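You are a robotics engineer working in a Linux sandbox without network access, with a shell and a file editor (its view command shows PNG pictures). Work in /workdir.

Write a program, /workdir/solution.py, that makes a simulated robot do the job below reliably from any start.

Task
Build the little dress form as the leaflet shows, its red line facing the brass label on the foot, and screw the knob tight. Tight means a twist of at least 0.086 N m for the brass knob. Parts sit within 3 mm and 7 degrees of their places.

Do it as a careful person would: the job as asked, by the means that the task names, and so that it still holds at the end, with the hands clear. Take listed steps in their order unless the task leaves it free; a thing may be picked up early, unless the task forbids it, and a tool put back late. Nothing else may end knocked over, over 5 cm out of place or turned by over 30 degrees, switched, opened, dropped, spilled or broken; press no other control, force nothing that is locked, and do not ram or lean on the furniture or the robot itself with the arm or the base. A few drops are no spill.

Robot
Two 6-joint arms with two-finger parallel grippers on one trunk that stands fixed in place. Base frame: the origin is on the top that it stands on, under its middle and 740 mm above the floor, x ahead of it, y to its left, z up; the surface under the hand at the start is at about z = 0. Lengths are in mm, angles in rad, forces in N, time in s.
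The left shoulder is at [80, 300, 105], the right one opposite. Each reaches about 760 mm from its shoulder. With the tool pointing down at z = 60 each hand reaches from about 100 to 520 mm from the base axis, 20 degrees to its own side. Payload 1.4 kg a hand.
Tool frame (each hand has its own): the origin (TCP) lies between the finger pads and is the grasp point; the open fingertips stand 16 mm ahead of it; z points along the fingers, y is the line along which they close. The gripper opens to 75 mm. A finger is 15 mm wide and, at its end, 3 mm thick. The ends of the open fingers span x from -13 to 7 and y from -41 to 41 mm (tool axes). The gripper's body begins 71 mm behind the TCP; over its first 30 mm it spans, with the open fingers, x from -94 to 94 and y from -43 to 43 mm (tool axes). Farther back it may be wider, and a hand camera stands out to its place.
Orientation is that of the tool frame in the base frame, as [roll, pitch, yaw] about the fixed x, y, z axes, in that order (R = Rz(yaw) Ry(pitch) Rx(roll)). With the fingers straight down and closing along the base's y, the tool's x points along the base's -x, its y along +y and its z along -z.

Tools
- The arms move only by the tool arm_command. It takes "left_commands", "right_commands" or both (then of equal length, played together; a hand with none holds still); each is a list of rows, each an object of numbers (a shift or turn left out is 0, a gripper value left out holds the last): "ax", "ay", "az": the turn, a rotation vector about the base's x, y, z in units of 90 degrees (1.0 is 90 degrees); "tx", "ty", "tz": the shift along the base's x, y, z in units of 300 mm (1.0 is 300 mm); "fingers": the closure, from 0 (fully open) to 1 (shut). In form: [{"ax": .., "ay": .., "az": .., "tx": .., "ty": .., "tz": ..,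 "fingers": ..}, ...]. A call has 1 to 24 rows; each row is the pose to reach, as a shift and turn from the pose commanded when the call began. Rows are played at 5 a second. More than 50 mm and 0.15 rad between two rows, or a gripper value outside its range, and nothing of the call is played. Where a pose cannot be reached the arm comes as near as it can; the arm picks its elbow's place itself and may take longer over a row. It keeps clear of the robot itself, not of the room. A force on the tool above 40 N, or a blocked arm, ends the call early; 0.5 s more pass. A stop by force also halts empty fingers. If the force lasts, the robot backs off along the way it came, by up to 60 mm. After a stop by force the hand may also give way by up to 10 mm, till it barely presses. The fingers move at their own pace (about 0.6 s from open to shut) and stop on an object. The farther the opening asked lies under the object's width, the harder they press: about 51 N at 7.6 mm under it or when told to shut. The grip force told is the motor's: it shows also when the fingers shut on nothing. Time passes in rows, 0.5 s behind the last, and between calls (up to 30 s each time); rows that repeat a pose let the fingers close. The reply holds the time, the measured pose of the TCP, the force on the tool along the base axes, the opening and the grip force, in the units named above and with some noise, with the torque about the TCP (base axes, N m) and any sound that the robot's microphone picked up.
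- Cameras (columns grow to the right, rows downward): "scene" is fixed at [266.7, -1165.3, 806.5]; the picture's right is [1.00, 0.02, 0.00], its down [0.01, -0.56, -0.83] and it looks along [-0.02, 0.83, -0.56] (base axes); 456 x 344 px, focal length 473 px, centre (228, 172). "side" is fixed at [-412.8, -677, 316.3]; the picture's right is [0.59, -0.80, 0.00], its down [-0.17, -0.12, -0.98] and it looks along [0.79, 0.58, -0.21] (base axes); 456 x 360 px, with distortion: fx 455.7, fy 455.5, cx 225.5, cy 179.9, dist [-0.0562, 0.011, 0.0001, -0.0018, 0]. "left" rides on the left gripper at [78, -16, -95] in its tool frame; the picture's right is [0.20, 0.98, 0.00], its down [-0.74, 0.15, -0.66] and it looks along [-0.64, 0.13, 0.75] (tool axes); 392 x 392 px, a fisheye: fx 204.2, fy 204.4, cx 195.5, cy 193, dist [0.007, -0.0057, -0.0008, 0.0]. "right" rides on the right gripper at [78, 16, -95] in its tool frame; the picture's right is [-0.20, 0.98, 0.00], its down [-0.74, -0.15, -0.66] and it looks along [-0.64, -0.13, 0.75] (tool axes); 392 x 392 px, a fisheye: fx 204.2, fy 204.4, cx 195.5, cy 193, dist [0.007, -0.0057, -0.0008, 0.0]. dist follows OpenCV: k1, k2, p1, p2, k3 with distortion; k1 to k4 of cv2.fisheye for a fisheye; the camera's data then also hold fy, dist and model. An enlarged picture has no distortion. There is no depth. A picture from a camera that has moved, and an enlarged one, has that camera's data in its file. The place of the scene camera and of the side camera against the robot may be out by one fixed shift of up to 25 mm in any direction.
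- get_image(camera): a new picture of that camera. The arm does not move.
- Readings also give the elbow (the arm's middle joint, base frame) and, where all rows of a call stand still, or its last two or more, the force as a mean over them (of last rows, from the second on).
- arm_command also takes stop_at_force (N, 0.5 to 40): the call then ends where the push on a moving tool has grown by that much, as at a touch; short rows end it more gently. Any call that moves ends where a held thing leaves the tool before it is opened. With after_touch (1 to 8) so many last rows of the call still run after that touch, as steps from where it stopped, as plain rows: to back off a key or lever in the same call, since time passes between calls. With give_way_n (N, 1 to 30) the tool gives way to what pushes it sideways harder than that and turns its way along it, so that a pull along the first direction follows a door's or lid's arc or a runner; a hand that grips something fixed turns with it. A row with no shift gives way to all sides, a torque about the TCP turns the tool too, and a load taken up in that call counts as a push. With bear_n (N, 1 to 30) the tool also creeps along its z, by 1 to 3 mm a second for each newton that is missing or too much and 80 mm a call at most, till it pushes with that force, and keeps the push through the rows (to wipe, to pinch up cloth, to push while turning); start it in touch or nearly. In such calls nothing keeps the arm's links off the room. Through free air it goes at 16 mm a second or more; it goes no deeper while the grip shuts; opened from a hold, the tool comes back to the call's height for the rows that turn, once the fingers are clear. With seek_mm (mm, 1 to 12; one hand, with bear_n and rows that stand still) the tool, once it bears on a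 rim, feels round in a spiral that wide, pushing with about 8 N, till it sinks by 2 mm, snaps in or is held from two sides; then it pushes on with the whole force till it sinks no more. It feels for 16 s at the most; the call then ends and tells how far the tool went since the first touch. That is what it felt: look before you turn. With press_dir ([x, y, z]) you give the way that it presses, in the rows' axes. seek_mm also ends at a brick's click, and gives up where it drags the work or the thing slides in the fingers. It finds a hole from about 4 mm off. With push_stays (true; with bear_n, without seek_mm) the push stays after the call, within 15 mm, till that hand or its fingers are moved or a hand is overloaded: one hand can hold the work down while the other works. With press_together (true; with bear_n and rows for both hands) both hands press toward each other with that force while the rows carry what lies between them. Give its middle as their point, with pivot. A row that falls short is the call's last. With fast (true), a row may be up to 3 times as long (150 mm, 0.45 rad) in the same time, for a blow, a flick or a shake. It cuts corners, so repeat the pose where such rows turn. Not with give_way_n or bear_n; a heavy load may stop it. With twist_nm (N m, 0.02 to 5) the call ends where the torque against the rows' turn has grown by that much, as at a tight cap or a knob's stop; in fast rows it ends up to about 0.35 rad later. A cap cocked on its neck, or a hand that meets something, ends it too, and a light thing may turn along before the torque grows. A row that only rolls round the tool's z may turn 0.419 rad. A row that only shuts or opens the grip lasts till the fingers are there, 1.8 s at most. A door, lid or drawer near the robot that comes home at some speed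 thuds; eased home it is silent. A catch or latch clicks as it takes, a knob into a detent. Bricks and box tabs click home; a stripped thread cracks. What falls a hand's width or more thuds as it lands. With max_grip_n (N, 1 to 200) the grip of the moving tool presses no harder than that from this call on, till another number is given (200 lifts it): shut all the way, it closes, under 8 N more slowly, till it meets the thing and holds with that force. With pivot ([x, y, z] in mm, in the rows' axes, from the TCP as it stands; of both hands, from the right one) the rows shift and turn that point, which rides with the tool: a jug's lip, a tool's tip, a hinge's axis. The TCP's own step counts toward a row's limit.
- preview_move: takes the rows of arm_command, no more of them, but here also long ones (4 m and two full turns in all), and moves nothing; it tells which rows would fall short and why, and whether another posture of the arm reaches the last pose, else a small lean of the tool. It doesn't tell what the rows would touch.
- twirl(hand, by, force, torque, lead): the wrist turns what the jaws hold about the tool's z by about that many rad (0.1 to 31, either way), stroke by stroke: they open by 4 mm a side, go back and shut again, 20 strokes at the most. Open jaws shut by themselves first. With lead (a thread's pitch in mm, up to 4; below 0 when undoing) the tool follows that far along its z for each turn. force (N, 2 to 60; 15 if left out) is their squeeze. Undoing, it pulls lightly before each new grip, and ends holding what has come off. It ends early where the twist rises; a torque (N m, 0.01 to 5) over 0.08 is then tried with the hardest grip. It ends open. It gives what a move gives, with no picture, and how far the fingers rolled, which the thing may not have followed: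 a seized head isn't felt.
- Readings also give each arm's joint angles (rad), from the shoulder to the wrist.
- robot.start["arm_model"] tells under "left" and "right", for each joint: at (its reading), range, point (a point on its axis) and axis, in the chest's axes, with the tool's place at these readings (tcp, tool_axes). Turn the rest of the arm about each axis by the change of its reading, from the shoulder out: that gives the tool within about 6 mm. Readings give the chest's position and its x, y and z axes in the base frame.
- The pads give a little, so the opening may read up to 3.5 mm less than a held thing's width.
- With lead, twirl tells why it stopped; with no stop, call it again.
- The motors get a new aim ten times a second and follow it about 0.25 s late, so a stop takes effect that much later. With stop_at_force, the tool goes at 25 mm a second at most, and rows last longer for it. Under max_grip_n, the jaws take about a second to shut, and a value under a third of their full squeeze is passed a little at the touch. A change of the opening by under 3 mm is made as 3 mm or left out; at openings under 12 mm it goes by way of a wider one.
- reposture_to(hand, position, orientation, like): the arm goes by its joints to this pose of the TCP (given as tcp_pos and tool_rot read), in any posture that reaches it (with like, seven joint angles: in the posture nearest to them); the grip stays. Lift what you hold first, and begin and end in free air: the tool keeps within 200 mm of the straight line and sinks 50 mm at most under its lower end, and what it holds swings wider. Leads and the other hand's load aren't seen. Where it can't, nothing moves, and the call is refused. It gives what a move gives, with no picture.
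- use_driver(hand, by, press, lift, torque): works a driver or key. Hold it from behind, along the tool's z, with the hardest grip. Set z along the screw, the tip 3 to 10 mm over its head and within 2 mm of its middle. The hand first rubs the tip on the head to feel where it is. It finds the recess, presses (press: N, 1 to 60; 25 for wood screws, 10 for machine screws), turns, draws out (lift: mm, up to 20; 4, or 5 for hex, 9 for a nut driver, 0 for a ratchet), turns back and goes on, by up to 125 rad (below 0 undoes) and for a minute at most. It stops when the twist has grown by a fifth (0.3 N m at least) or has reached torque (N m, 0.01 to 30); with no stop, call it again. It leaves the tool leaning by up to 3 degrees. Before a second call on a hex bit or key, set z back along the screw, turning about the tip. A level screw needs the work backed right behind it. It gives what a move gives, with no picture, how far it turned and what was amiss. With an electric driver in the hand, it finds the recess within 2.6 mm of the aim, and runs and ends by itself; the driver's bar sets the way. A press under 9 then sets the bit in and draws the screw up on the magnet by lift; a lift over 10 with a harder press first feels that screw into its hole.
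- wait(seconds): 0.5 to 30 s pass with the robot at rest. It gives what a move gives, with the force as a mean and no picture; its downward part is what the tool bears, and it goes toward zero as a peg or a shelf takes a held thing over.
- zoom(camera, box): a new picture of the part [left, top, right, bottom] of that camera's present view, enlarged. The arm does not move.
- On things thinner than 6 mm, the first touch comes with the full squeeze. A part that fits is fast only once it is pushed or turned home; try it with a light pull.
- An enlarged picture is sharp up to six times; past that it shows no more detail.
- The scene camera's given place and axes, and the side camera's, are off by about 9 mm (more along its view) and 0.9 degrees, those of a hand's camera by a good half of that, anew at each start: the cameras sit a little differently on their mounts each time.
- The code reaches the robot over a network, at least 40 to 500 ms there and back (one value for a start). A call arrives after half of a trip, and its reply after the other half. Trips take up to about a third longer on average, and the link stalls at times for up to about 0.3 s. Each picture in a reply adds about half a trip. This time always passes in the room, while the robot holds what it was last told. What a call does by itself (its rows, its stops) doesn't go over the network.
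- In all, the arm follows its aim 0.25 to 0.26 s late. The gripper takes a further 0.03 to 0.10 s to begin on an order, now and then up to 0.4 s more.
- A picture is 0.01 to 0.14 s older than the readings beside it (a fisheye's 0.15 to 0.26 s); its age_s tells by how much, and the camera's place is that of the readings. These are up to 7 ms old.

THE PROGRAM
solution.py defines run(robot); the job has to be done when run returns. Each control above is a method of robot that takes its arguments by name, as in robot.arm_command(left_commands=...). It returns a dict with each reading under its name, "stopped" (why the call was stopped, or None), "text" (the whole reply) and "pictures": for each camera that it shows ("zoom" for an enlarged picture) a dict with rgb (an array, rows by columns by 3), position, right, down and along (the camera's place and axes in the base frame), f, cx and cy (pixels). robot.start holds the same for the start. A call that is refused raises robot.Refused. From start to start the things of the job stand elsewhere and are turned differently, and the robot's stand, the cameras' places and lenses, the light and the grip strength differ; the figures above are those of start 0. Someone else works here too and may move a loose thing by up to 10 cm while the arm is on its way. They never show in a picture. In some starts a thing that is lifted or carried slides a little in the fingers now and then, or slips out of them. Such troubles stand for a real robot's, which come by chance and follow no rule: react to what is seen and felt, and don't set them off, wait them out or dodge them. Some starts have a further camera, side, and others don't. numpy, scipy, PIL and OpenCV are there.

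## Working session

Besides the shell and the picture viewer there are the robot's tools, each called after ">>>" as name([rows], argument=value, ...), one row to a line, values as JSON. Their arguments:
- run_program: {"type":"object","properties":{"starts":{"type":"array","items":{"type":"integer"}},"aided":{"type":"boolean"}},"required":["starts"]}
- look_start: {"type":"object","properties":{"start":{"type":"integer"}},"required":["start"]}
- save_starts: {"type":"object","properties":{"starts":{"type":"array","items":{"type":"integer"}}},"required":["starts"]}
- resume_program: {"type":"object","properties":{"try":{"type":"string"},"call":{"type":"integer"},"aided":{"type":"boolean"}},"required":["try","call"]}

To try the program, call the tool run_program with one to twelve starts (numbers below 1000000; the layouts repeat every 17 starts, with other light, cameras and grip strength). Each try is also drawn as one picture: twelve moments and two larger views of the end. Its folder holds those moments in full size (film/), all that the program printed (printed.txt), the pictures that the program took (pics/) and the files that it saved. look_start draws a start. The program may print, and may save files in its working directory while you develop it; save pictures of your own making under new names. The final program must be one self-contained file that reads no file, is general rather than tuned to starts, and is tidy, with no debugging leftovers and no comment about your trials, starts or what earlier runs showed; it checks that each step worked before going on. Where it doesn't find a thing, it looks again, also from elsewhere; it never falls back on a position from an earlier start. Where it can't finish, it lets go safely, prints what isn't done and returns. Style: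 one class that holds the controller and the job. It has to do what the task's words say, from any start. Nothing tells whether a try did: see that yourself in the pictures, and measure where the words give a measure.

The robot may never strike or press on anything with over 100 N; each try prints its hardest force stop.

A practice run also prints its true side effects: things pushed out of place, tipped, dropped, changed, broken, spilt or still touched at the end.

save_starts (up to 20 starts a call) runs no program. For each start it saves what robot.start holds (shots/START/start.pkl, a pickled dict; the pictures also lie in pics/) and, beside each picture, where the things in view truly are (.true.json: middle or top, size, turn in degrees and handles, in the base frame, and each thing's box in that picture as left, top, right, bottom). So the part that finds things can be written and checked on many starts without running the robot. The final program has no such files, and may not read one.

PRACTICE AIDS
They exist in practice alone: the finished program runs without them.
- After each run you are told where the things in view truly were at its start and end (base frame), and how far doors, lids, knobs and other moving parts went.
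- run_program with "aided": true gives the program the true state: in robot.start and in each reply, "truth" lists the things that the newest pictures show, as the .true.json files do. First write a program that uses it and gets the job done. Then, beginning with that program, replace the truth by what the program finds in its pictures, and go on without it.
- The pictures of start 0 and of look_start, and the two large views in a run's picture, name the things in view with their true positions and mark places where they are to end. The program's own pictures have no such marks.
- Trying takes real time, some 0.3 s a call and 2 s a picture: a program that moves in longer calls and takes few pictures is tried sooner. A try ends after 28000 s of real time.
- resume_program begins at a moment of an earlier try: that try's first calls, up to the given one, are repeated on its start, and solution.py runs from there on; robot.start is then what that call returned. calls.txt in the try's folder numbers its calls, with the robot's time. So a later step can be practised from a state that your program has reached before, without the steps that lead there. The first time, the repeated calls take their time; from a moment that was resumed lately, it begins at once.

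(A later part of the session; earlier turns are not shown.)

```bash
cd /workdir; cat src/c_shape.py src/d_core.py
```

```text
# ---------------------------------------------------------------- shape models

def oval(power=2.0, count=40):
    """Unit outline of a superellipse; its last and first points lie either side of the front."""
    t = (np.arange(count) + 0.5) * 2 * np.pi / count - np.pi / 2
    c = np.c_[np.cos(t), np.sin(t)]
    return c / ((np.abs(c) ** power).sum(1) ** (1 / power))[:, None]


def oblong(bevel_x=1e-3, bevel_y=1e-3):
    """Unit outline of a rectangle with cut corners."""
    x, y = 1 - bevel_x, 1 - bevel_y
    return np.array([[x, -1], [1, -y], [1, y], [x, 1], [-x, 1], [-1, y], [-1, -y], [-x, -1]])


def loft(rings, paints, outline, creases=(), stripe=None):
    """A nearly convex solid through the rings, with one paint for each band from bottom to top."""
    rings = np.array([list(r) + [r[1], 0, 0][len(r) - 2:] for r in rings], float)
    ends = rings[[0, -1]] * [1, 1e-3, 1e-3, 1, 1]
    z, a, b, y, x = np.vstack([ends[0], rings, ends[1]]).T[:, :, None]
    grid = np.stack([x + a * outline[:, 0], y + b * outline[:, 1], z + 0 * outline[:, 0]], -1)
    rows, count = grid.shape[:2]
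    paints = [paints] * (rows - 1) if isinstance(paints, str) else paints
    paint = np.repeat([[PAINT[p]] for p in paints], count, axis=1)
    if stripe:
        grid[1:stripe + 1, [0, -1], 0] = 2, -2
        paint[1:stripe, -1] = PAINT['red']
    after = np.roll(grid, -1, 1)
    normals = np.cross(after[:-1] - grid[1:], after[1:] - grid[:-1]).reshape(-1, 3)
    index = np.arange(rows * count).reshape(rows, count)
    around = np.stack([index[1:-1], np.roll(index, -1, 1)[1:-1], index[:-2], index[1:-1]], -1).reshape(-1, 4)
    upward = np.stack([index[:-1], index[1:], np.roll(index, 1, 1)[:-1], index[:-1]], -1).reshape(-1, 4)
    edges = np.vstack([around, upward])
    points, paint = grid.reshape(-1, 3), paint.ravel()
    marked = paint[edges[:, 2]] != paint[edges[:, 3]]
    marked[:len(around)] |= np.isin(around[:, 0] // count - 1, creases)
    planes = ConvexHull(points).equations
    middle = (points.min(0) + points.max(0)) / 2
    return Record(points=points, normals=unit(normals), areas=np.linalg.norm(normals, axis=1) / 2, paints=paint,
                  centres=((grid[:-1] + grid[1:] + after[:-1] + after[1:]) / 4).reshape(-1, 3),
                  ends=edges[:, :2], faces=edges[:, 2:], marked=marked, middle=middle,
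                  half=points.max(0) - middle,
                  planes=planes[np.unique(np.round(planes * [12, 12, 12, 1]), axis=0, return_index=True)[1]],
                  radius=np.linalg.norm(points - middle, axis=1).max())


def part_shapes():
    """The solids that make up each part."""
    def tenon(z):
        return loft([(z, 10.95, 5.95), (z + 8.5, 10.95, 5.95), (z + 9.05, 10.35, 5.35)], 'wood', oblong(0.06, 0.1))

    def bored(hole, rings, paint, crease=True):
        return loft([(0, hole)] + rings + [(rings[-1][0], hole)], ['hole'] + [paint] * (len(rings) + 1) + ['hole'],
                    oval(2, 32), [len(rings)] if crease else [])

    shapes = {name: [loft(rings, [paint, 'cream', 'cream', paint, paint], oval(2.39), stripe=4), tenon(rings[-1][0])]
              for name, (paint, rings) in SECTIONS.items()}
    shapes['foot'] = [loft([(0.3, 59.7), (15.5, 59.7), (16.4, 58.7), (19.5, 54.3)], 'iron', oval(2, 64)),
                      loft([(19.5, 4.82), (82.4, 4.82), (83, 4.2)], 'steel', oblong(0.1, 0.1)),
                      loft([(20.5, 22.4, 5.83, -41.65), (20.6, 22.4, 5.83, -41.65)], 'label', oblong())]
    shapes['ring'] = [bored(7.3, [(0, 24), (3.8, 26.85), (12.4, 27), (18, 23.1)], 'felt')]
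    shapes['sleeve'] = [loft([(0, 15.95), (4.9, 15.95), (8, 13.55)], 'brown', oval(2, 32)),
                        loft([(8, 13.55), (14, 15.9), (19, 16), (24, 15.4), (28, 13.55)], 'brown', oval(2, 32)),
                        loft([(28, 13.55), (30.9, 15.95), (36, 16), (36, 7.35)], ['brown'] * 4 + ['hole'],
                             oval(2, 32), [2])]
    shapes['plate'] = [loft([(0, 39.95, 26.95), (13, 39.95, 26.95)], 'brown', oval(2.39), [1]), tenon(13)]
    shapes['shoulder'] = [loft(SHOULDER, 'cream', oval(2.38), stripe=6),
                          loft([(31, 2.76), (69.9, 2.76), (70.5, 2.16)], 'steel', oval(2, 12))]
    shapes['stud'] = shapes['shoulder'][1:]
    shapes['neck'] = [bored(3.3, [(0, 14.85), (6, 13.8), (12, 13.2), (18, 13.1)], 'cream')]
    shapes['disc'] = [bored(3.25, [(0, 15.15), (8.5, 15.5), (9.9, 14.4)], 'brown', False)]
    shapes['knob'] = [loft([(0, 3.15), (0, 10.8), (15.5, 10.8), (16.8, 9.5)], ['hole'] + ['brass'] * 4, oval(2, 24)),
                      loft([(16.8, 2.9), (20.3, 7.1), (23, 7.2), (28, 2)], 'brass', oval(2, 16))]
    return shapes


def resting_poses(name, solids, tip):
    """A part's poses over the origin of the table when it is tipped by so many degrees, turned every way."""
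    frame = at(roll=tip * DEG) @ at(z=-0.45 * HEIGHT[name])
    lowest = carry(frame, np.vstack([np.zeros(3)] + [solid.points for solid in solids]))[:, 2].min()
    yaws = np.arange(0, 1 if name in ROUND and tip % 180 == 0 else 360, 30) * DEG
    return at(z=-lowest, yaw=yaws) @ frame


def on_edge(name, frame):
    """Whether a section lies on its side, so that its rim may overhang the fingers' way from above."""
    return name in KEYED and abs(frame[2, 2]) < 0.7


def opening(width):
    """How far the jaws open to take something of that width."""
    return np.minimum(OPEN_GAP, width + 22)


def corner_distance(first, second):
    """The distance from a square corner, given those from its two faces; negative inside."""
    return np.hypot(first.clip(0), second.clip(0)) + np.maximum(first, second).clip(max=0)


def distance_to(solid, points):
    """Roughly how far points (in its own frame) are from a solid."""
    offset, radius = np.abs(points - solid.middle), solid.half[:2].min()
    aside = np.linalg.norm((offset[..., :2] - solid.half[:2] + radius).clip(0), axis=-1) - radius
    return corner_distance(aside, offset[..., 2] - solid.half[2])


def filling(solid):
    """Balls that fill a solid."""
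    lines = [np.linspace(-h, h, int(h / 9) + 1 + (h > 2)) for h in (solid.half - 8).clip(0)]
    points = solid.middle + np.stack(np.meshgrid(*lines), -1).reshape(-1, 3)
    return np.c_[points, np.full(len(points), 9)]


def hides(solid, eye, points, grow=-0.35):
    """Which of the points lie behind the solid, seen from the eye (all in its own frame)."""
    ray = points - eye
    t = np.clip(ray @ (solid.middle - eye) / (ray * ray).sum(1), 0, 1)
    near = np.linalg.norm(eye + t[:, None] * ray - solid.middle, axis=1) < solid.radius + max(grow, 0)
    hidden = np.zeros(len(points), bool)
    if near.any():
        slope = ray[near] @ solid.planes[:, :3].T
        cut = (grow - solid.planes[:, 3] - solid.planes[:, :3] @ eye) / np.where(slope == 0, 1e-9, slope)
        hidden[near] = np.where(slope < 0, cut, 0).max(1) < np.where(slope >= 0, cut, 1).min(1).clip(max=1)
    return hidden


def edge_samples(solid, eye, spacing):
    """Points on the outline and the marked lines as seen from the eye, about `spacing` rad apart."""
    facing = (solid.normals * unit(eye - solid.centres)).sum(1)[solid.faces]
    rim = (facing[:, 0] > 0) != (facing[:, 1] > 0)
    chosen = np.flatnonzero(rim | (solid.marked & (facing.min(1) > 0.12)))
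    a, b = solid.points[solid.ends[chosen, 0]], solid.points[solid.ends[chosen, 1]]
    run = np.r_[0, np.cumsum(np.linalg.norm(unit(a - eye) - unit(b - eye), axis=1))]
    stops = np.arange(spacing / 2, run[-1], spacing)
    k = np.searchsorted(run, stops) - 1
    share = ((stops - run[k]) / (run[k + 1] - run[k]))[:, None]
    edge = chosen[k]
    faces = np.where((facing[edge, 0] > 0)[:, None], solid.faces[edge], solid.faces[edge, ::-1])
    along = unit(b - a)[k]
    across = solid.centres[faces[:, 1]] - solid.centres[faces[:, 0]]
    across -= along * (across * along).sum(1, keepdims=True)
    return dict(point=a[k] + share * (b - a)[k], along=along,
                outward=unit(np.where(rim[edge, None], solid.normals[faces].sum(1), across)),
                inner=solid.paints[faces[:, 0]], outer=np.where(rim[edge], -1, solid.paints[faces[:, 1]]))


# ---------------------------------------------------------------- pictures

def log_colour(rgb):
    return np.log(cv2.GaussianBlur(rgb.astype(np.float32), (0, 0), 0.6) + 8) @ OPPONENT.T


def as_picture(data, table):
    """A hand camera's picture with its lens, its colours against the table's, and how blown out they are."""
    blown = ((data['rgb'].max(-1) - 232.0) / 18).clip(0, 1)
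    return Record(rgb=data['rgb'], colour=np.dstack([log_colour(data['rgb']) - table, blown]).astype(np.float32),
                  focal=np.array([data['f'], data.get('fy', data['f'])]),
                  centre=np.array([data['cx'], data['cy']]) - 0.5, size=np.array(data['rgb'].shape[1::-1]),
                  lens=[*data['dist'][::-1], 1] if data.get('model') == 'fisheye' else None)


def project(picture, points):
    """Pixels of points given in the camera's frame."""
    if picture.lens is None:
        return points[..., :2] / np.maximum(points[..., 2:], 1) * picture.focal + picture.centre
    r = np.linalg.norm(points[..., :2], axis=-1, keepdims=True) + 1e-9
    t = np.arctan2(r, points[..., 2:])
    return points[..., :2] * t * np.polyval(picture.lens, t * t) / r * picture.focal + picture.centre


def rays(picture, pixels):
    xy = (pixels - picture.centre) / picture.focal
    if picture.lens is None:
        return unit(np.c_[xy, np.ones(len(xy))])
    r = t = np.linalg.norm(xy, axis=1) + 1e-9
    for _ in range(4):
        t = r / np.polyval(picture.lens, t * t)
    return np.c_[xy * (np.sin(t) / r)[:, None], np.cos(t)]


def shows(picture, pixels, border=3):
    inside = ((pixels > border) & (pixels < picture.size - 1 - border)).all(-1)
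    if picture.lens is not None:
        inside &= np.linalg.norm(pixels - picture.centre, axis=-1) < FISHEYE_RIM - border
    return inside


def sample(image, pixels):
    flat = pixels.reshape(len(pixels), -1, 2).astype(np.float32)
    found = cv2.remap(image, flat, None, cv2.INTER_LINEAR, borderMode=cv2.BORDER_REPLICATE)
    return found.reshape(pixels.shape[:-1] + image.shape[2:])


def from_above(picture, camera, layers, height):
    """The layers of a picture, drawn on the table's cells as if all they show were at that height."""
    pixels = project(picture, carry(inverse(camera), np.dstack([CELLS, np.full(CELLS.shape[:2], height)])))
    return np.moveaxis(sample(layers, pixels) * shows(picture, pixels)[..., None], -1, 0).astype(np.float32)


def ring_mean(cells, inner, outer):
    steps = np.arange(-(outer // CELL), outer // CELL + 1) * CELL
    radius = np.hypot(*np.meshgrid(steps, steps))
    ring = (radius >= inner) & (radius <= outer)
    return cv2.filter2D(cells, -1, ring / ring.sum())


def misfit(colour, paint):
    """Squared distance of (n, m, 3) colours from one paint, or from n paints."""
    off = colour[..., :3] - PAINT_MEAN[paint][..., None, :]
    off[..., 0] = np.maximum(off[..., 0], 0.35 * off[..., 0] - 0.4)  # shadows may be deep
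    off[..., 1:] *= 1 - colour[..., 3:] * (off[..., 1:2] < 0)  # glare bleaches a warm tint
    return ((off @ np.swapaxes(PAINT_WHITEN[paint], -1, -2)) ** 2).sum(-1)


def likeness(colour, paint, limit=9):
    return 1 / (1 + (misfit(colour, paint) / limit) ** 3)


def find_edges(picture, edges, reach):
    """The likeliest edges along each normal: their offsets in pixels and their scores."""
    gap = 3 if picture.lens is None else 2
    steps = np.arange(-reach - gap - 1, reach + gap + 2)
    side = edges.normal[:, None, ::-1] * [1, -1]
    line = edges.pixel[:, None] + steps[:, None] * edges.normal[:, None]
    colour = sum(sample(picture.colour, line + s * side) for s in (-1.2, 0, 1.2)) / 3
    first = likeness(colour, edges.inner)
    second = np.where((edges.outer < 0)[:, None], 1 - 0.7 * first, likeness(colour, edges.outer))
    light = np.exp(colour[..., :1] * 0.5)
    tone = np.concatenate([light * 2, colour[..., 1:3] * light * [1.2, 1.6]], -1)
    slope = np.linalg.norm(tone[:, 2:] - tone[:, :-2], axis=-1)[:, gap - 1:1 - gap]
    left, mid, right = slope[:, :-2], slope[:, 1:-1], slope[:, 2:]
    score = (mid > left) * (mid >= right) * mid ** 2 / (mid ** 2 + 0.08 ** 2) * (mid > 0.03)
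    score *= first[:, 1:-2 * gap - 1] * second[:, 2 * gap + 1:-1] * shows(picture, line[:, gap + 1:-gap - 1], gap + 1)
    offset = steps[gap + 1:-gap - 1] + 0.5 * (left - right) / np.minimum(left - 2 * mid + right, -1e-6)
    best = np.argsort(-score, axis=1)[:, :4]
    return np.take_along_axis(offset, best, 1), np.take_along_axis(score, best, 1)


def hand_shapes():
    """The finger on the tool's +y side with its pad at y = 0, and the gripper's body."""
    return (loft([(z, a, b, b, x) for z, a, b, x in FINGER], 'black', oblong()),
            loft([(-200, 50, 40, 0, -44), (-62, 50, 46, 0, -44)], 'black', oblong()))


class Unfinished(Exception):
    """The job cannot go on; the message tells why."""


def require(condition, trouble):
    if not condition:
        raise Unfinished(trouble)


class DressForm:
    """Holds the robot's controller and does the job with it."""

    def __init__(self, robot):
        self.robot = robot
        self.reading = robot.start
        self.shapes = part_shapes()
        self.finger, self.palm = hand_shapes()
        self.random = np.random.default_rng(0)
        self.poses = {}  # in the base frame, or in the tool's frame while held
        self.holder = {}
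        self.rested = {}  # where each part lay before it was last picked up
        self.hints = {}  # where to seek a lost part first
        self.upset = set()  # the parts that may have fallen over
        self.unread = set()  # the sections whose front is not certain yet
        self.built = ['foot']
        self.cards = [(440, -900, 900)]  # (x of the front edge, lowest y, highest y) of what stands at the far side
        self.wall = 600  # y of the wall on the left
        self.slots = {name: slice(54 + 6 * i, 60 + 6 * i) for i, name in enumerate(ORDER)}
        self.cov = np.zeros((54 + 6 * len(ORDER),) * 2)
        self.arms = {}
        for i, hand in enumerate(SIDES):
            angles = self.read_angles(hand) - JOINT_PLAY
            self.arms[hand] = Record(errors=ARM_MEAN.copy(), slot=slice(27 * i, 27 * i + 27), angles=angles,
                                     goal=angles, aim=angles, heading=np.ones(6), table=None,
                                     lag=np.outer([-1, 1], JOINT_LAG + JOINT_PLAY))
            self.cov[self.arms[hand].slot, self.arms[hand].slot] = np.diag(ARM_SPREAD ** 2)
            # The readings are zeroed in the home posture: there the fingertips are where they are read.
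            tool, jacobian = self.tool(hand)
            miss = (tool_at(hand, angles) - tool)[:3, 3] @ tool[:3, :3]
            self.update(jacobian[:3], np.eye(3), miss)

    # ------------------------------------------------------------ the belief
< truncated lines 288-354 >
...ply):
        self.reading = reply
        for hand, arm in self.arms.items():
            angles = self.read_angles(hand) - JOINT_PLAY * arm.heading
            moved = np.abs(angles - arm.angles).max()
            arm.angles = angles
            if moved > 0:
                keep = 0.8 * np.exp(-moved / 0.3)
                index = np.arange(len(self.cov))[arm.slot][WOBBLE]
                arm.errors[WOBBLE] *= keep
                self.cov[index] *= keep
                self.cov[:, index] *= keep
                self.cov[index, index] += (1 - keep ** 2) * ARM_SPREAD[WOBBLE] ** 2

    def send(self, hand, aims, fingers=None, **options):
        """Plays joint aims as rows, one each; returns whether they all were reached."""
        arm = self.arms[hand]
        for first in range(0, len(aims), 21):
            start, frames = tool_at(hand, arm.aim), tool_at(hand, np.array(aims[first:first + 21]))
            steps = np.c_[(frames - start)[:, :3, 3] / 300, step_of(frames @ inverse(start))[:, 3:] / (90 * DEG)]
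            rows = [dict(zip(('tx', 'ty', 'tz', 'ax', 'ay', 'az'), step.tolist())) for step in steps]
            if fingers is not None:
                for row in rows:
                    row['fingers'] = float(fingers)
            self.take_reading(self.robot.arm_command(**{hand + '_commands': rows}, **options))
            arm.aim = aims[first + len(rows) - 1]
            if self.reading['stopped'] or any(words in self.reading['text'] for words in ('out of reach', 'leant on')):
                self.regain(hand)
                return False
        return True

    def regain(self, hand):
        """Makes the arm's command known again, as it is lost when a call ends early."""
        arm = self.arms[hand]
        arm.aim = arm.goal = arm.angles.clip(JOINT_LOW + 0.01, JOINT_HIGH - 0.01)
        tool = tool_at(hand, arm.aim)
        try:
            self.take_reading(self.robot.reposture_to(
                hand=hand, position=tool[:3, 3].tolist(), like=np.insert(arm.aim, 2, 0).tolist(),
                orientation=Rotation.from_matrix(tool[:3, :3]).as_euler('xyz').tolist()))
        except self.robot.Refused:
            pass

    def follow(self, hand, path, pace=40.0, rest=1, learn=0.6, **options):
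        """Moves through joint angles at `pace` mm a row, aiming ahead of each joint by its friction."""
        arm = self.arms[hand]
        begin, aims = arm.goal, [arm.aim]
        for goal in self.between(hand, [arm.goal, *path], pace)[1:]:
            arm.heading = np.where((arm.goal - goal) * arm.heading > 0.0015, -arm.heading, arm.heading)
            arm.goal = np.where((goal - arm.goal) * arm.heading > 0, goal, arm.goal)
            aim = arm.goal + np.where(arm.heading > 0, arm.lag[1], arm.lag[0])
            aims.append(aim.clip(JOINT_LOW + 0.005, JOINT_HIGH - 0.005))
        aims = self.between(hand, aims, 47)[1:]
        if not self.send(hand, aims + aims[-1:] * rest, **options):
            return False
        if learn:
            miss = (arm.goal - arm.angles).clip(-0.012, 0.012)
            shared = min(0.6, np.abs(arm.goal - begin).max() / 0.4)
            arm.lag += learn * miss * np.where(np.outer([-1, 1], arm.heading) > 0, 1, shared)
            middle, width = arm.lag.mean(0), np.ptp(arm.lag, axis=0).clip(JOINT_LAG, 4 * JOINT_LAG)
            arm.lag = middle.clip(-0.03, 0.03) + np.outer([-0.5, 0.5], width)
            arm.goal = arm.goal - miss
        return True

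    @staticmethod
    def between(hand, path, pace):
        """The path with enough joint angles put in for steps of at most `pace` mm."""
        dense = [path[0]]
        for a, b in zip(path, path[1:]):
            frames = tool_at(hand, np.linspace(a, b, 9))
            steps = step_of(inverse(frames[:-1]) @ frames[1:])
            length = 8 * np.linalg.norm(steps.reshape(-1, 2, 3) * [[1], [330]], axis=2).max()
            dense += list(np.linspace(a, b, int(length / pace) + 2)[1:])
        return dense

    def line_to(self, hand, tool):
        """Joint angles along the straight way from where the tool is meant to be to that pose."""
        start = true_tool(hand, self.arms[hand].goal, self.arms[hand].errors)
        step = step_of(inverse(start) @ tool)
        count = int(max(np.linalg.norm(step[:3]) / 15, np.linalg.norm(step[3:]) / 0.08)) + 1
        return self.angles_to(hand, start @ pose(np.linspace(0 * step, step, count + 1)[1:]))

    def press(self, hand, direction, rows, force):
        """Lets the tool creep straight on, about 3 mm a row, till it pushes with that force; returns how far it went."""
        arm, start = self.arms[hand], self.tool(hand)[0]
        ends = tool_at(hand, self.angles_to(hand, at(*np.outer(direction, [0, 10])) @ start))[:, :3, 3]
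        way = unit(ends[1] - ends[0])
        whole = self.send(hand, [arm.aim] * rows, bear_n=force, press_dir=way.tolist())
        went = (self.tool(hand)[0] - start)[:3, 3] @ direction
        if whole:
            arm.aim, arm.goal = angles_for(hand, at(*went * way) @ tool_at(hand, arm.aim)), arm.angles
        return went

    def set_jaws(self, hand, gap, force=200):
        rows = 3 if force > 100 else 7 if force > 8 else 14
        return self.send(hand, [self.arms[hand].aim] * rows, np.clip(1 - gap / OPEN_GAP, 0, 1), max_grip_n=force)

    # ------------------------------------------------------------ looking

    def picture(self, hand, points=None):
        """A picture from a hand's camera: all of its view, or enlarged around points in the base frame."""
        arm = self.arms[hand]
        if points is None:
            data = self.robot.get_image(camera=hand)['pictures'][hand]
        else:
            pixels = project(arm.lens, carry(inverse(self.tool(hand, True)[0]), points))
            low, high = pixels.min(0).clip(0, arm.lens.size), pixels.max(0).clip(0, arm.lens.size)
            half = np.clip((high - low).max() / 2 + 5, 33, 130)
            middle = ((low + high) / 2).clip(half, arm.lens.size - half)
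            data = self.robot.zoom(camera=hand, box=[*(middle - half).tolist(), *(middle + half).tolist()])
            data = data['pictures']['zoom']
        return as_picture(data, arm.table)

    def blockers(self, hand, skip=None):
        """The solids that may hide things from a camera, each with its pose in the camera's frame."""
        back = inverse(self.tool(hand, True)[0])
        found = [(self.finger, back @ self.tool(h)[0] @ at(y=side * self.gap(h) / 2) @ np.diag([1, side, 1, 1]), 1.2)
                 for h in SIDES for side in (1, -1)] + [(self.palm, back @ self.tool(h)[0], 1.2) for h in SIDES]
        skipped = [id(solid) for solid in self.shapes.get(skip, ())]
        for name in self.poses:
            frame = back @ self.part(name)[0]
            found += [(solid, frame, 0.3) for solid in self.shapes[name] if id(solid) not in skipped]
        return [(solid, inverse(frame), grow) for solid, frame, grow in found]

    @staticmethod
    def unblocked(points, blockers):
        free = points[:, 2] > 15
        for solid, back, grow in blockers:
            free &= ~hides(solid, back[:3, 3], carry(back, points), grow)
        return free

    def edges(self, name, frame, picture, blockers, count):
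        """About `count` samples of a part's visible edges, for its pose in the camera's frame."""
        eye, solids = inverse(frame)[:3, 3], self.shapes[name]
        spacing = 9 * max(solid.radius for solid in solids) / np.linalg.norm(eye) / count
        for _ in range(2):
            found = []
            for solid in solids:
                samples = edge_samples(solid, eye, max(spacing, 1.5 / picture.focal[0]))
                free = np.ones(len(samples['point']), bool)
                for other in solids:
                    if other is not solid:
                        free &= ~hides(other, eye, samples['point'])
                found.append({key: value[free] for key, value in samples.items()})
            found = {key: np.concatenate([f[key] for f in found]) for key in found[0]}
            seen = carry(frame, found['point'])
            free = shows(picture, project(picture, seen), 5)
            free[free] = self.unblocked(seen[free], blockers)
            if not 2 < free.sum() < count / 2:
                break
            spacing *= max(0.2, free.sum() / count)
        if free.sum() < 12:
            return None
        edges = Record(**{key: value[free] for key, value in found.items()}, share=free.mean())
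        edges.pixel = project(picture, seen[free])
        slopes = np.stack([project(picture, seen[free] + 0.01 * axis) - edges.pixel for axis in frame[:3, :3].T], -1)
        normal = unit((slopes @ edges.along[..., None])[..., 0])[:, ::-1] * [1, -1]
        gradient = (normal[:, None] @ slopes)[:, 0] * 100
        sign = np.where((gradient * edges.outward).sum(1) < 0, -1, 1)[:, None]
        edges.normal = normal * sign
        edges.jacobian = np.c_[gradient, np.cross(edges.point, gradient)] * sign
        return edges

    def search(self, name, frame, cov, picture, blockers, tries=600):
        """The likeliest change of a part's pose by its colours alone, with its score from 0 to 1."""
        edges = self.edges(name, frame, picture, blockers, 70)
        if edges is None:
            return np.zeros(6), 0.0
        size = np.ptp(edges.pixel, axis=0).max()
        values, vectors = np.linalg.eigh(cov)
        root = vectors * np.sqrt(values.clip(0))
        mean, scatter = np.zeros(6), 1.3 * np.eye(6)
        for width in (0.09, 0.05, 0.03):
            draws = mean + self.random.normal(size=(tries, 6)) @ scatter
            draws[0] = mean
            pixels = project(picture, carry(frame @ pose(draws @ root.T), edges.point)).swapaxes(0, 1)
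            step = max(1.3, width * size) * edges.normal[:, None]
            inside, outside = sample(picture.colour, pixels - step), sample(picture.colour, pixels + step)
            beyond = np.where((edges.outer < 0)[:, None], 1 - likeness(outside, edges.inner),
                              likeness(outside, edges.outer))
            scores = (likeness(inside, edges.inner) * (0.3 + 0.7 * beyond)).mean(0)
            best = np.argsort(0.002 * (draws ** 2).sum(1) - scores)[:max(8, tries // 30)]
            mean = draws[best[0]]
            scatter = np.linalg.cholesky(np.cov(draws[best].T) * 0.7 + 1e-6 * np.eye(6)).T
        return root @ mean, scores[best[0]]

    def match(self, name, frame, cov, picture, blockers, change):
        """Fits a part's edges to a picture, starting from a change of its pose."""
        scale = 1.0 if picture.lens is None else 0.6
        for reach, blur in ((9, 3.5), (5, 1.8), (4, 1.1)):
            edges = self.edges(name, frame @ pose(change), picture, blockers, 260)
            if edges is None:
                return None
            offsets, scores = find_edges(picture, edges, max(3, int(reach * scale)))
            blur, start, rows = max(0.8, blur * scale), change, np.arange(len(offsets))
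            for _ in range(4):
                moved = edges.jacobian @ (change - start)
                weights = scores * np.exp(-0.5 * ((offsets - moved[:, None]) / blur) ** 2)
                best = weights.argmax(1)
                trust = weights[rows, best] / (weights.sum(1) + 0.08)
                weighted = edges.jacobian.T * trust / (2 * blur ** 2)
                information = weighted @ edges.jacobian
                pull = weighted @ (offsets[rows, best] + edges.jacobian @ start)
                change = cov @ np.linalg.solve(np.eye(6) + information @ cov, pull)
        sight = unit(edges.point.mean(0) - inverse(frame)[:3, 3])
        size = np.linalg.norm(edges.pixel.std(0) / picture.focal)
        return Record(change=change, information=information, pull=pull, edges=edges, trust=trust,
                      quality=(trust > 0.4).mean(), share=edges.share, depth=np.r_[sight, 0, 0, 0] * SIZE_SPREAD / size)

    def in_view(self, name, hand):
        """A part's pose in a camera's frame, and how that depends on the filter's state."""
        (camera, of_camera), (part, of_part) = self.tool(hand, True), self.part(name)
        frame = inverse(camera) @ part
        return frame, of_part - adjoint(inverse(frame)) @ of_camera

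    def leeway(self, name):
        """How far a part may have been shifted unnoticed."""
        if name in self.holder:
            return 4 * IN_JAWS
        return ON_STACK if name in self.built[1:] else on_table(self.poses[name], 4, 0.08)

    def measure(self, name, hand, picture, least=0.55, fine=False, shape=None):
        """Measures a part in a picture: True if it is there, False if not, and None if it is hidden.

        A fine measurement does not reckon with an unnoticed shift, and `shape` may name a piece of the part.
        """
        frame, jacobian = self.in_view(name, hand)
        shape = shape or name
        cov, blockers = jacobian @ self.cov @ jacobian.T, self.blockers(hand, shape)
        edges = self.edges(shape, frame, picture, blockers, 70)
        if edges is None:
            return None
        unsure = np.sqrt(np.median(((edges.jacobian @ cov) * edges.jacobian).sum(1)))
        if shape == name and edges.share < (0.2 if unsure > 3 else 0.05):
            return None

        def best_fit(cov, searches):
            starts = [np.zeros(6)] + [self.search(shape, frame, cov, picture, blockers)[0] for _ in range(searches)]
            fits = [self.match(shape, frame, cov, picture, blockers, start) for start in starts]
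            return max(filter(None, fits), key=lambda fit: fit.quality, default=Record(quality=0))

        fit = best_fit(cov, int(unsure > 1.2))
        if fit.quality < 0.85 and edges.share > 0.15 and not fine:
            shifted = best_fit(cov + np.diag(self.leeway(name) ** 2), 2)
            if shifted.quality > max(fit.quality + 0.13, least + 0.15):
                self.doubt(name, self.leeway(name))
                fit = shifted
        if fit.quality < least:
            return False if edges.share > 0.25 else None
        self.absorb(fit, jacobian)
        return True

    def absorb(self, fit, jacobian):
        soften = inverse(np.eye(6) + fit.information @ (np.diag(SHAPE_SPREAD ** 2) + np.outer(fit.depth, fit.depth)))
        self.update(jacobian, soften @ fit.information, soften @ fit.pull)

    def look_at(self, hand, names, points=None, fine=False):
        """Measures parts in one enlarged picture, which shows these points or else the whole parts."""
        if points is None:
            points = np.vstack([self.corners(name) for name in names])
        picture = self.picture(hand, points)
        return [self.measure(name, hand, picture, fine=fine) for name in names]

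    def corners(self, name, margin=4):
        points = np.vstack([solid.points for solid in self.shapes[name]])
        box = np.meshgrid(*zip(points.min(0) - margin, points.max(0) + margin))
        return carry(self.part(name)[0], np.stack(box, -1).reshape(-1, 3))
```

```bash
cd /workdir; cat src/e_plan.py
```

```text
    # ------------------------------------------------------------ finding free ways

    @staticmethod
    def other(hand):
        return 'left' if hand == 'right' else 'right'

    def joint_room(self, hand, angles):
        """How far the joints are from their ends, and the elbow from being stretched.

        Where the arm truly reaches farther than it reads, it is stretched sooner and its readings go astray.
        """
        x, y, z = self.arms[hand].errors[STAND][:3]
        bearing, lean = -SIDES[hand] * angles[..., 0], angles[..., 1] + angles[..., 2] / 2 - 0.12
        farther = (x * np.cos(bearing) + y * np.sin(bearing)) * np.sin(lean) + z * np.cos(lean)
        bend = angles[..., 2] - 0.3 - np.sqrt(np.maximum(farther, 0) / 40)
        room = np.minimum(angles - JOINT_LOW, JOINT_HIGH - angles).min(-1)
        return np.nan_to_num(np.minimum(room, 0.3 * bend), nan=-9)

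    def true_angles(self, hand, angles):
        """The angles that the joints truly have at these readings."""
        true = angles_for(hand, true_tool(hand, angles, self.arms[hand].errors))
        return np.where(np.isnan(true), angles, true)

    def balls(self, hand, angles, gap=OPEN_GAP, loaded=True):
        """Where the balls of an arm, and of what it holds, truly are at these readings."""
        load = [np.c_[carry(self.poses[name], balls[:, :3]), balls[:, 3]] for name, holder in self.holder.items()
                if holder == hand and loaded for balls in map(filling, self.shapes[name])]
        return arm_balls(hand, self.true_angles(hand, angles), gap, load)

    def clearance(self, hand, angles, gap=OPEN_GAP, near=None, moved=None, partner=None):
        """How far an arm stays from everything, for (n, 6) readings.

        `near` lists parts that the fingers are about to work on: they may then come close to those and
        to the table.  `moved` is a part to leave out, and `partner` the other arm's posture.
        """
        other = self.other(hand)
        read, radii = arm_balls(hand, angles, gap)
        least = np.min([ball_gaps(read[:, 11:], radii[11:], BODY_BALLS[:, :3], BODY_BALLS[:, 3]),
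                        ball_gaps(read[:, 16:], radii[16:], read[:, 2:6], radii[2:6]),
                        200 * (0.45 - np.abs(self.true_angles(hand, angles) - angles).max(-1))], 0)
        middles, radii = self.balls(hand, angles, gap, near is None)
        middles, radii = middles[:, 4:], radii[4:]
        beside = self.balls(other, self.arms[other].angles if partner is None else partner)
        least = np.min([least, ball_gaps(middles, radii, *beside) - 8,
                        ball_gaps(middles, radii, BODY_BALLS[:, :3], BODY_BALLS[:, 3])], 0)
        allowed = np.zeros(len(radii))
        if near is not None:
            allowed[-2 * len(FINGER_BALLS):] = 12
        floor = 90 if self.missing() and self.tool(hand)[0][2, 3] > 140 else 0
        gaps = np.minimum(middles[..., 2] + allowed - floor, self.wall - middles[..., 1])
        for front, low, high in self.cards:
            ahead = np.maximum(0.94 * (front - middles[..., 0]) + 0.34 * middles[..., 2], middles[..., 2] - 275)
            aside = np.abs(middles[..., 1] - (low + high) / 2) - (high - low) / 2
            gaps = np.minimum(gaps, corner_distance(ahead, aside) + allowed)
        for name, frame in self.poses.items():
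            if name == moved or name in self.holder:
                continue
            close = ((middles - frame[:3, 3]) ** 2).sum(-1) < 170 ** 2
            local = carry(inverse(frame), middles[close])
            distance = np.min([distance_to(solid, local) for solid in self.shapes[name]], 0)
            if near is not None and name in near:
                distance += np.broadcast_to(allowed, close.shape)[close]
            elif near is None and name in self.built:
                distance -= 8  # the stack topples at a touch
            gaps[close] = np.minimum(gaps[close], distance)
        return np.minimum(least, (gaps - radii).min(-1))

    def route(self, hand, goal):
        """Joint angles that lead to the goal through free air, or None."""
        start, gap = self.arms[hand].goal, self.gap(hand)
        ends = self.clearance(hand, np.array([start, goal]), gap)

        def free(a, b):
            """Whether the straight ways from the postures a to b are free; near the ends they may be tight."""
            way = a[..., None, :] + np.linspace(0, 1, 22)[:, None] * (b - a)[..., None, :]
            needed = np.minimum(16, np.min([end - 1.5 + 25 * np.linalg.norm(way - angles, axis=-1)
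                                            for end, angles in zip(ends, (start, goal))], 0))
            return (self.clearance(hand, way.reshape(-1, 6), gap).reshape(needed.shape) > needed).all(-1)

        if free(start, goal):
            return [goal]
        for spread in (0.15, 0.3, 0.5, 0.8):
            share = self.random.choice([0, 0.2, 0.5, 0.8, 1], (90, 1))
            stops = start + share * (goal - start) + spread * (self.random.normal(size=(90, 6)) - [0, 0.7, 0.5, 0, 0, 0])
            stops = stops[self.joint_room(hand, stops) > 0.03]
            stops = stops[self.clearance(hand, stops, gap) > 16]
            if not len(stops):
                continue
            first, last = stops[free(start, stops)], stops[free(stops, goal)]
            ways = sorted(([a, b, goal] for a in first for b in last),
                          key=lambda way: np.linalg.norm(np.diff([start] + way, axis=0), axis=1).sum())
            for way in ways[:25]:
                if free(way[0], way[1]):
                    return way
        return None

    def move(self, hand, goal, pace=40.0):
        way = self.route(hand, goal) if self.joint_room(hand, goal) > 0.01 else None
        if way is None or not self.follow(hand, way, pace, rest=2):
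            return False
        arrived = np.linalg.norm((tool_at(hand, self.arms[hand].angles) - tool_at(hand, goal))[:3, 3]) < 25
        if not arrived:
            self.regain(hand)
        return arrived

    def rise(self, hand, tool):
        """Moves to a pose, raised over all that stands on the table if the arm reaches that high with ease."""
        goals = self.angles_to(hand, at(z=np.maximum(0, np.array([150, 115, 0]) - tool[2, 3])) @ tool)
        return any(self.move(hand, goal) for goal in goals[self.joint_room(hand, goals) > [0.03, 0.03, 0]])

    def travel(self, hand, goal):
        """Moves to these readings; a low tool goes up first if it has far to go."""
        tool = self.tool(hand)[0]
        if tool[2, 3] < 130 and np.linalg.norm((tool_at(hand, goal) - tool)[:2, 3]) > 70:
            self.rise(hand, tool)
        return self.move(hand, goal)

    def approach(self, hand, tool):
        """Travels to a pose from high above it, after a look whether anything has been moved."""
        if self.tool(hand)[0][2, 3] < 130:
            self.rise(hand, self.tool(hand)[0])
        return (self.rise(hand, tool) and self.review(hand, self.picture(hand))
                and self.move(hand, self.angles_to(hand, tool), 22))

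    def glide(self, hand, tool, pace=15.0, **options):
        """Moves the tool straight to a pose nearby."""
        way = self.line_to(hand, tool)
        return self.joint_room(hand, way).min() > 0.005 and self.follow(hand, way, pace, **options)

    def park(self, hand):
        return np.abs(self.arms[hand].goal - PARKED).max() < 0.01 or self.travel(hand, PARKED)

    def settle(self, hand, tool, learn):
        """Comes down onto a pose with every joint arriving from one side, which makes friction repeatable."""
        goal, above = self.angles_to(hand, at(z=[0, 6]) @ tool)
        heading = np.where(np.abs(goal - above) > 0.001, np.sign(goal - above), self.arms[hand].heading)
        back = goal - heading * np.maximum(np.abs(goal - above), 0.009)
        return self.joint_room(hand, goal) > 0.005 and self.follow(hand, [back, back, goal], 6, learn=learn)

    def rate(self, hand, tools, lifts, gaps, axially=False, **options):
        """From 0 to 1: how well an arm can take these tool poses, each withdrawn by each of the lifts."""
        angles = self.angles_to(hand, withdrawn(tools[..., None, :, :], np.array(lifts), axially))
        score = ((self.joint_room(hand, angles).min(-1) - 0.03) / 0.15).clip(0, 1)
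        gaps = np.broadcast_to(gaps, score.shape)
        for gap in np.unique(gaps):
            for i in range(len(lifts)):
                able = np.argwhere((score > 0) & (gaps == gap))
                for first in range(0, len(able), 400):
                    some = tuple(able[first:first + 400].T)
                    free = self.clearance(hand, angles[some][:, i], gap, partner=PARKED, **options)
                    score[some] = np.minimum(score[some], ((free - 1) / 10).clip(0, 1))
        return score * (1 - 0.05 * np.nan_to_num(np.abs(angles[..., 0, 4:] - JOINT_ZERO[4:]).sum(-1)))

    def take_view(self, hand, points, slopes, distances, prefer, partners=()):
        """Brings a hand's camera to where it has a free sight of all the points; false if there is no such place.

        It looks down and stands off within the limits `slopes` and `distances`.  `prefer` scores (n, 3) unit
        directions toward the camera, and `partners` are postures that the other arm is yet to take.
        """
        arm, other = self.arms[hand], self.other(hand)
        limits = np.array([(-np.pi, np.pi), np.radians(slopes), distances, (-2, 2), (-0.6, 0.6), (0, 0.35)])
        bearing, slope, distance, roll, aside, raised = self.random.uniform(*limits.T, (20000, 6)).T
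        sights = at(*points.mean(0)) @ pointing(bearing, 90 * DEG - slope) @ at(z=-distance, yaw=roll)
        eyes = sights @ at(roll=aside, pitch=raised)
        tools = eyes @ at(*np.negative(CAMERA_MOUNT[hand][:3]))
        angles = self.angles_to(hand, tools)
        score = (prefer(-sights[:, :3, 2]) - distance / 500 - 0.15 * np.abs(aside) - 0.05 * np.abs(roll)
                 - 0.04 * np.abs(np.nan_to_num(angles) - arm.goal).max(1))
        able = np.flatnonzero(self.joint_room(hand, angles) > 0.06)
        shown = shows(arm.lens, project(arm.lens, carry(inverse(tools[able] @ pose(CAMERA_MOUNT[hand])), points)), 15)
        seen = carry(inverse(eyes[able]), points)
        able = able[(shown & (seen[..., 0] > -0.5 * seen[..., 2])).all(1)]  # the fingers hide what lies lower
        able = able[np.argsort(-score[able])]
        middles, radii = (part[:-2 * len(FINGER_BALLS)] for part in self.balls(other, self.arms[other].angles, loaded=False))
        for point in points:
            line = eyes[able, None, :3, 3] + np.linspace(0, 0.85, 12)[:, None] * (point - eyes[able, None, :3, 3])
            able = able[ball_gaps(line, np.linspace(0, 10, 12), middles, radii) > 0]
        for first in range(0, len(able), 150):
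            some = able[first:first + 150]
            free = np.min([self.clearance(hand, angles[some], partner=partner) for partner in (None, *partners)], 0) > 22
            if free.any() and self.travel(hand, angles[some[free.argmax()]]):
                return True
        return False

    # ------------------------------------------------------------ choosing grasps

    @staticmethod
    def grasps(name):
        """The ways to grip a part: the tool's poses in its frame, the widths, and how good they are for placing it."""
        z, y, width = GRIP[name]
        tilts = np.arange(-177, 181, 3 if name in ROUND else 6)
        heights = np.interp(np.abs(tilts), [70, 110], [z, z if name == 'knob' else HEIGHT[name] - z])
        holds = [(z, y, width, yaw, tilt, 1) for yaw in ([0] if name in ROUND else [0, 180]) for z, tilt in zip(heights, tilts)]
        if name == 'shoulder':
            holds += [(55, 0, 5.5, yaw, tilt, 0.55) for yaw in range(0, 360, 30) for tilt in range(-45, 112, 6)]
        elif name in KEYED:
            holds += [(HEIGHT[name] + 11.5, 0, 21.9 if yaw % 180 else 11.9, yaw, tilt, 0.7)
                      for yaw in range(0, 360, 90) for tilt in range(-45, 88, 6)]
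        z, y, widths, yaw, tilt, worth = np.array(holds, float).T
        worth *= np.select([tilt < -45, tilt > 85], [0.55, 0.7], 1) * (1 - 0.002 * np.abs(tilt - (70 if name == 'knob' else 33)))
        tools = at(y=y, z=z) @ pointing(yaw * DEG, tilt * DEG)
        if name in KEYED:  # by top and underside, beside the tenon: for one that lies on its side
            x, y, turn, roll = np.reshape(np.meshgrid([-20, 20], [-8, 8], np.arange(0, 121, 15) * DEG, [-1, 1]), (4, -1))
            yaw = np.arctan2(-y * np.sin(turn), -x * 0.4 * np.cos(turn))
            flat = at(x, y, HEIGHT[name] / 2) @ pointing(yaw, 90 * DEG) @ at(yaw=roll * 90 * DEG)
            tools, widths, worth = np.vstack([tools, flat]), np.r_[widths, 0 * x + HEIGHT[name]], np.r_[worth, 0 * x]
        return Record(tools=tools @ at(z=-9), widths=widths, worth=worth)

    @staticmethod
    def spins(name, frame):
        """The turns about its own axis that leave a part the same, and the jaws level."""
        if name not in ROUND:
            return np.array([0, np.pi] if name == 'plate' else [0])
        if abs(frame[2, 2]) < 0.8:
            return np.arctan2(frame[2, 1], frame[2, 0]) + np.array([0, np.pi])
        return np.arange(0, 360, 15) * DEG

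    def seat(self, name):
        """Where a part belongs, with the height of its peg's tip above that."""
        peg = PEG[name]
        height = sum(HEIGHT[n] for n in ORDER[ORDER.index(peg):ORDER.index(name)])
        return self.poses[peg] @ at(z=height), PEG_TIP[peg] - height

    def rate_grasps(self, hand, name, frames, tools, widths, on_stack=False):
        """For each of (n, 4, 4) places of a part and each grasp: the score and the best spin."""
        spins = self.spins(name, frames[0])
        lifts = [0, self.seat(name)[1] + ARRIVAL[-1]] if on_stack else [0, HOVER / 2, HOVER]
        score = self.rate(hand, frames[:, None, None] @ at(yaw=spins)[:, None] @ tools, lifts, opening(widths),
                          on_edge(name, frames[0]), near=self.built[-2:] + [PEG[name]], moved=name)
        return score.max(1), spins[score.argmax(1)]

    def room_at(self, name, spots):
        """How far spots are from the other parts on the table."""
        return np.min([distance_to(self.shapes[n][0], carry(inverse(frame), np.atleast_2d(spots)))
                       for n, frame in self.poses.items() if n != name and n not in self.holder], 0)

    def free_places(self, name, lying=False):
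        """Poses in which a part may be set down on the table, the roomiest first."""
        spots = np.stack(np.meshgrid(np.arange(210, 451, 30), np.arange(-450, 451, 30), 15), -1).reshape(-1, 3)
        room = np.minimum(self.room_at(name, spots), 90 - np.hypot(spots[:, 0] - 330, spots[:, 1] / 3) / 10)
        chosen = []
        for i in np.argsort(-room):
            if room[i] > 58 and len(chosen) < 8 and all(np.linalg.norm(spots[i] - spot) > 85 for spot in chosen):
                chosen.append(spots[i])
        rests = resting_poses(name, self.shapes[name], TIPS[name][0] * lying)
        return np.array([at(*spot[:2]) @ rest for spot in chosen for rest in rests]).reshape(-1, 4, 4)

    def plan(self, name):
        """The best next carry of a part: to the stack, to a place from where that is possible, or to the other hand.

        A part whose turn has not come can only go to a free place.
        """
        grasps, frame, due = self.grasps(name), self.poses[name], name == ORDER[len(self.built)]
        take, give, plans = {}, {}, []

        def propose(way, score, hand, k, place=np.eye(4)):
            spin = at(yaw=take[hand][1][0, k])
            plans.append(Record(name=name, way=way, score=score, hand=hand, grip=spin @ grasps.tools[k],
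                                width=grasps.widths[k], place=place @ inverse(spin)))

        for hand in SIDES:
            take[hand] = self.rate_grasps(hand, name, frame[None], grasps.tools, grasps.widths)
            give[hand] = due * self.rate_grasps(hand, name, self.seat(name)[0][None], grasps.tools, grasps.widths, True)[0][0]
            score = np.minimum(take[hand][0][0], give[hand]) * grasps.worth
            propose('stack', score.max(), hand, score.argmax())
            score = 0.1 * due * take[hand][0][0] * np.where(np.isin(grasps.widths, [GRIP[name][2], HEIGHT[name]]), 1, 0.3)
            propose('hand', score.max(), hand, score.argmax())
        places = self.free_places(name, name == 'knob' and tilt_of(frame) > 0.5)
        direct = max(plan.score for plan in plans if plan.way == 'stack')
        if direct < 0.5 and len(places):
            def through(hand, ends):
                """The score of each place with the best grasp that also suits the other end of the way."""
                ks = np.flatnonzero(ends > 0)
                ks = ks[np.argsort(-ends[ks] * grasps.worth[ks])][:40]
                if not len(ks):
                    return np.zeros((3, len(places)))
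                score, turns = self.rate_grasps(hand, name, places, grasps.tools[ks], grasps.widths[ks])
                score = np.minimum(score, ends[ks]) * grasps.worth[ks]
                best = score.argmax(1)
                return score.max(1), ks[best], turns[range(len(places)), best]

            onward = np.max([through(hand, give[hand])[0] for hand in SIDES], 0) if due else 1
            for hand in SIDES:
                first, ks, turns = through(hand, take[hand][0][0])
                score = 0.75 * np.minimum(first, onward) ** 0.8 * np.maximum(first, onward) ** 0.2 * (onward > 1.3 * direct)
                i = score.argmax()
                propose('table', score[i], hand, int(ks[i]), places[i] @ at(yaw=turns[i]))
        best = max(plans, key=lambda plan: plan.score)
        return best if best.score > 0 else None

    def second_grasps(self, name):
        """The grasps of a held part that leave room between the hands: their poses, widths and worth."""
        giver, grasps = self.holder[name], self.grasps(name)
        spins = self.spins(name, np.eye(4))
        grips = (at(yaw=spins)[:, None] @ grasps.tools).reshape(-1, 4, 4)
        widths, room = np.tile(grasps.widths, len(spins)), np.full(len(grips), 9.0)
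        for width in np.unique(widths):
            some, held = widths == width, self.gap(giver)
            for gaps, back in (((opening(width), held), 20), ((opening(width), held), 0), ((width, opening(held)), 0),
                               ((width, held), 0)):
                taking, giving = map(hand_balls, (self.other(giver), giver), gaps)
                radii = [balls[:, 3] + 8 * (balls[:, 3] > 11) for balls in (taking, giving)]
                middles = carry(self.poses[name] @ grips[some] @ at(z=-back), taking[:, :3])
                room[some] = np.minimum(room[some], ball_gaps(middles, radii[0], giving[:, :3], radii[1]))
        upright = np.where(tilt_of(grips) > 140 * DEG, 1, 0.1)
        return grips[room > 2], widths[room > 2], (room * upright)[room > 2]

    def meeting(self, name):
        """How the free hand can take a held part in the air, best so that it can then set it down upright."""
        giver, (grips, widths, worth) = self.holder[name], self.second_grasps(name)
        taker = self.other(giver)
        limits = np.array([(230, 420), (-200, 200), (150, 340), (-2.2, 0.6), (0.2, 2.2), (-np.pi, np.pi)])
        x, y, z, yaw, tilt, roll = self.random.uniform(*limits.T, (6000, 6)).T
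        offers = at(x, y, z) @ pointing(yaw * SIDES[giver], tilt) @ at(yaw=roll)
        offers = offers[np.hypot(*(offers[:, :2, 3] - self.poses['foot'][:2, 3]).T) > 130]
        offers = offers[self.rate(giver, offers, [-15, 0, 35], OPEN_GAP, True) > 0.6][:400]
        ks = np.argsort(-worth * self.random.uniform(size=len(worth)))[:100]
        tools = (offers @ self.poses[name])[:, None] @ grips[ks]
        scores = self.rate(taker, tools, [0, 70], OPEN_GAP, True).clip(max=0.7) * worth[ks] * (600 - offers[:, 2:3, 3])
        for i, j in np.argwhere(scores > 0)[np.argsort(-scores[scores > 0])]:
            offer = self.angles_to(giver, offers[i])
            links = [part[:11] for part in self.balls(giver, offer)]
            if ball_gaps(*self.balls(taker, self.angles_to(taker, tools[i, j])), *links) > 20:
                return Record(offer=offer, grip=grips[ks[j]], width=widths[ks[j]], score=scores[i, j])
        return None
```

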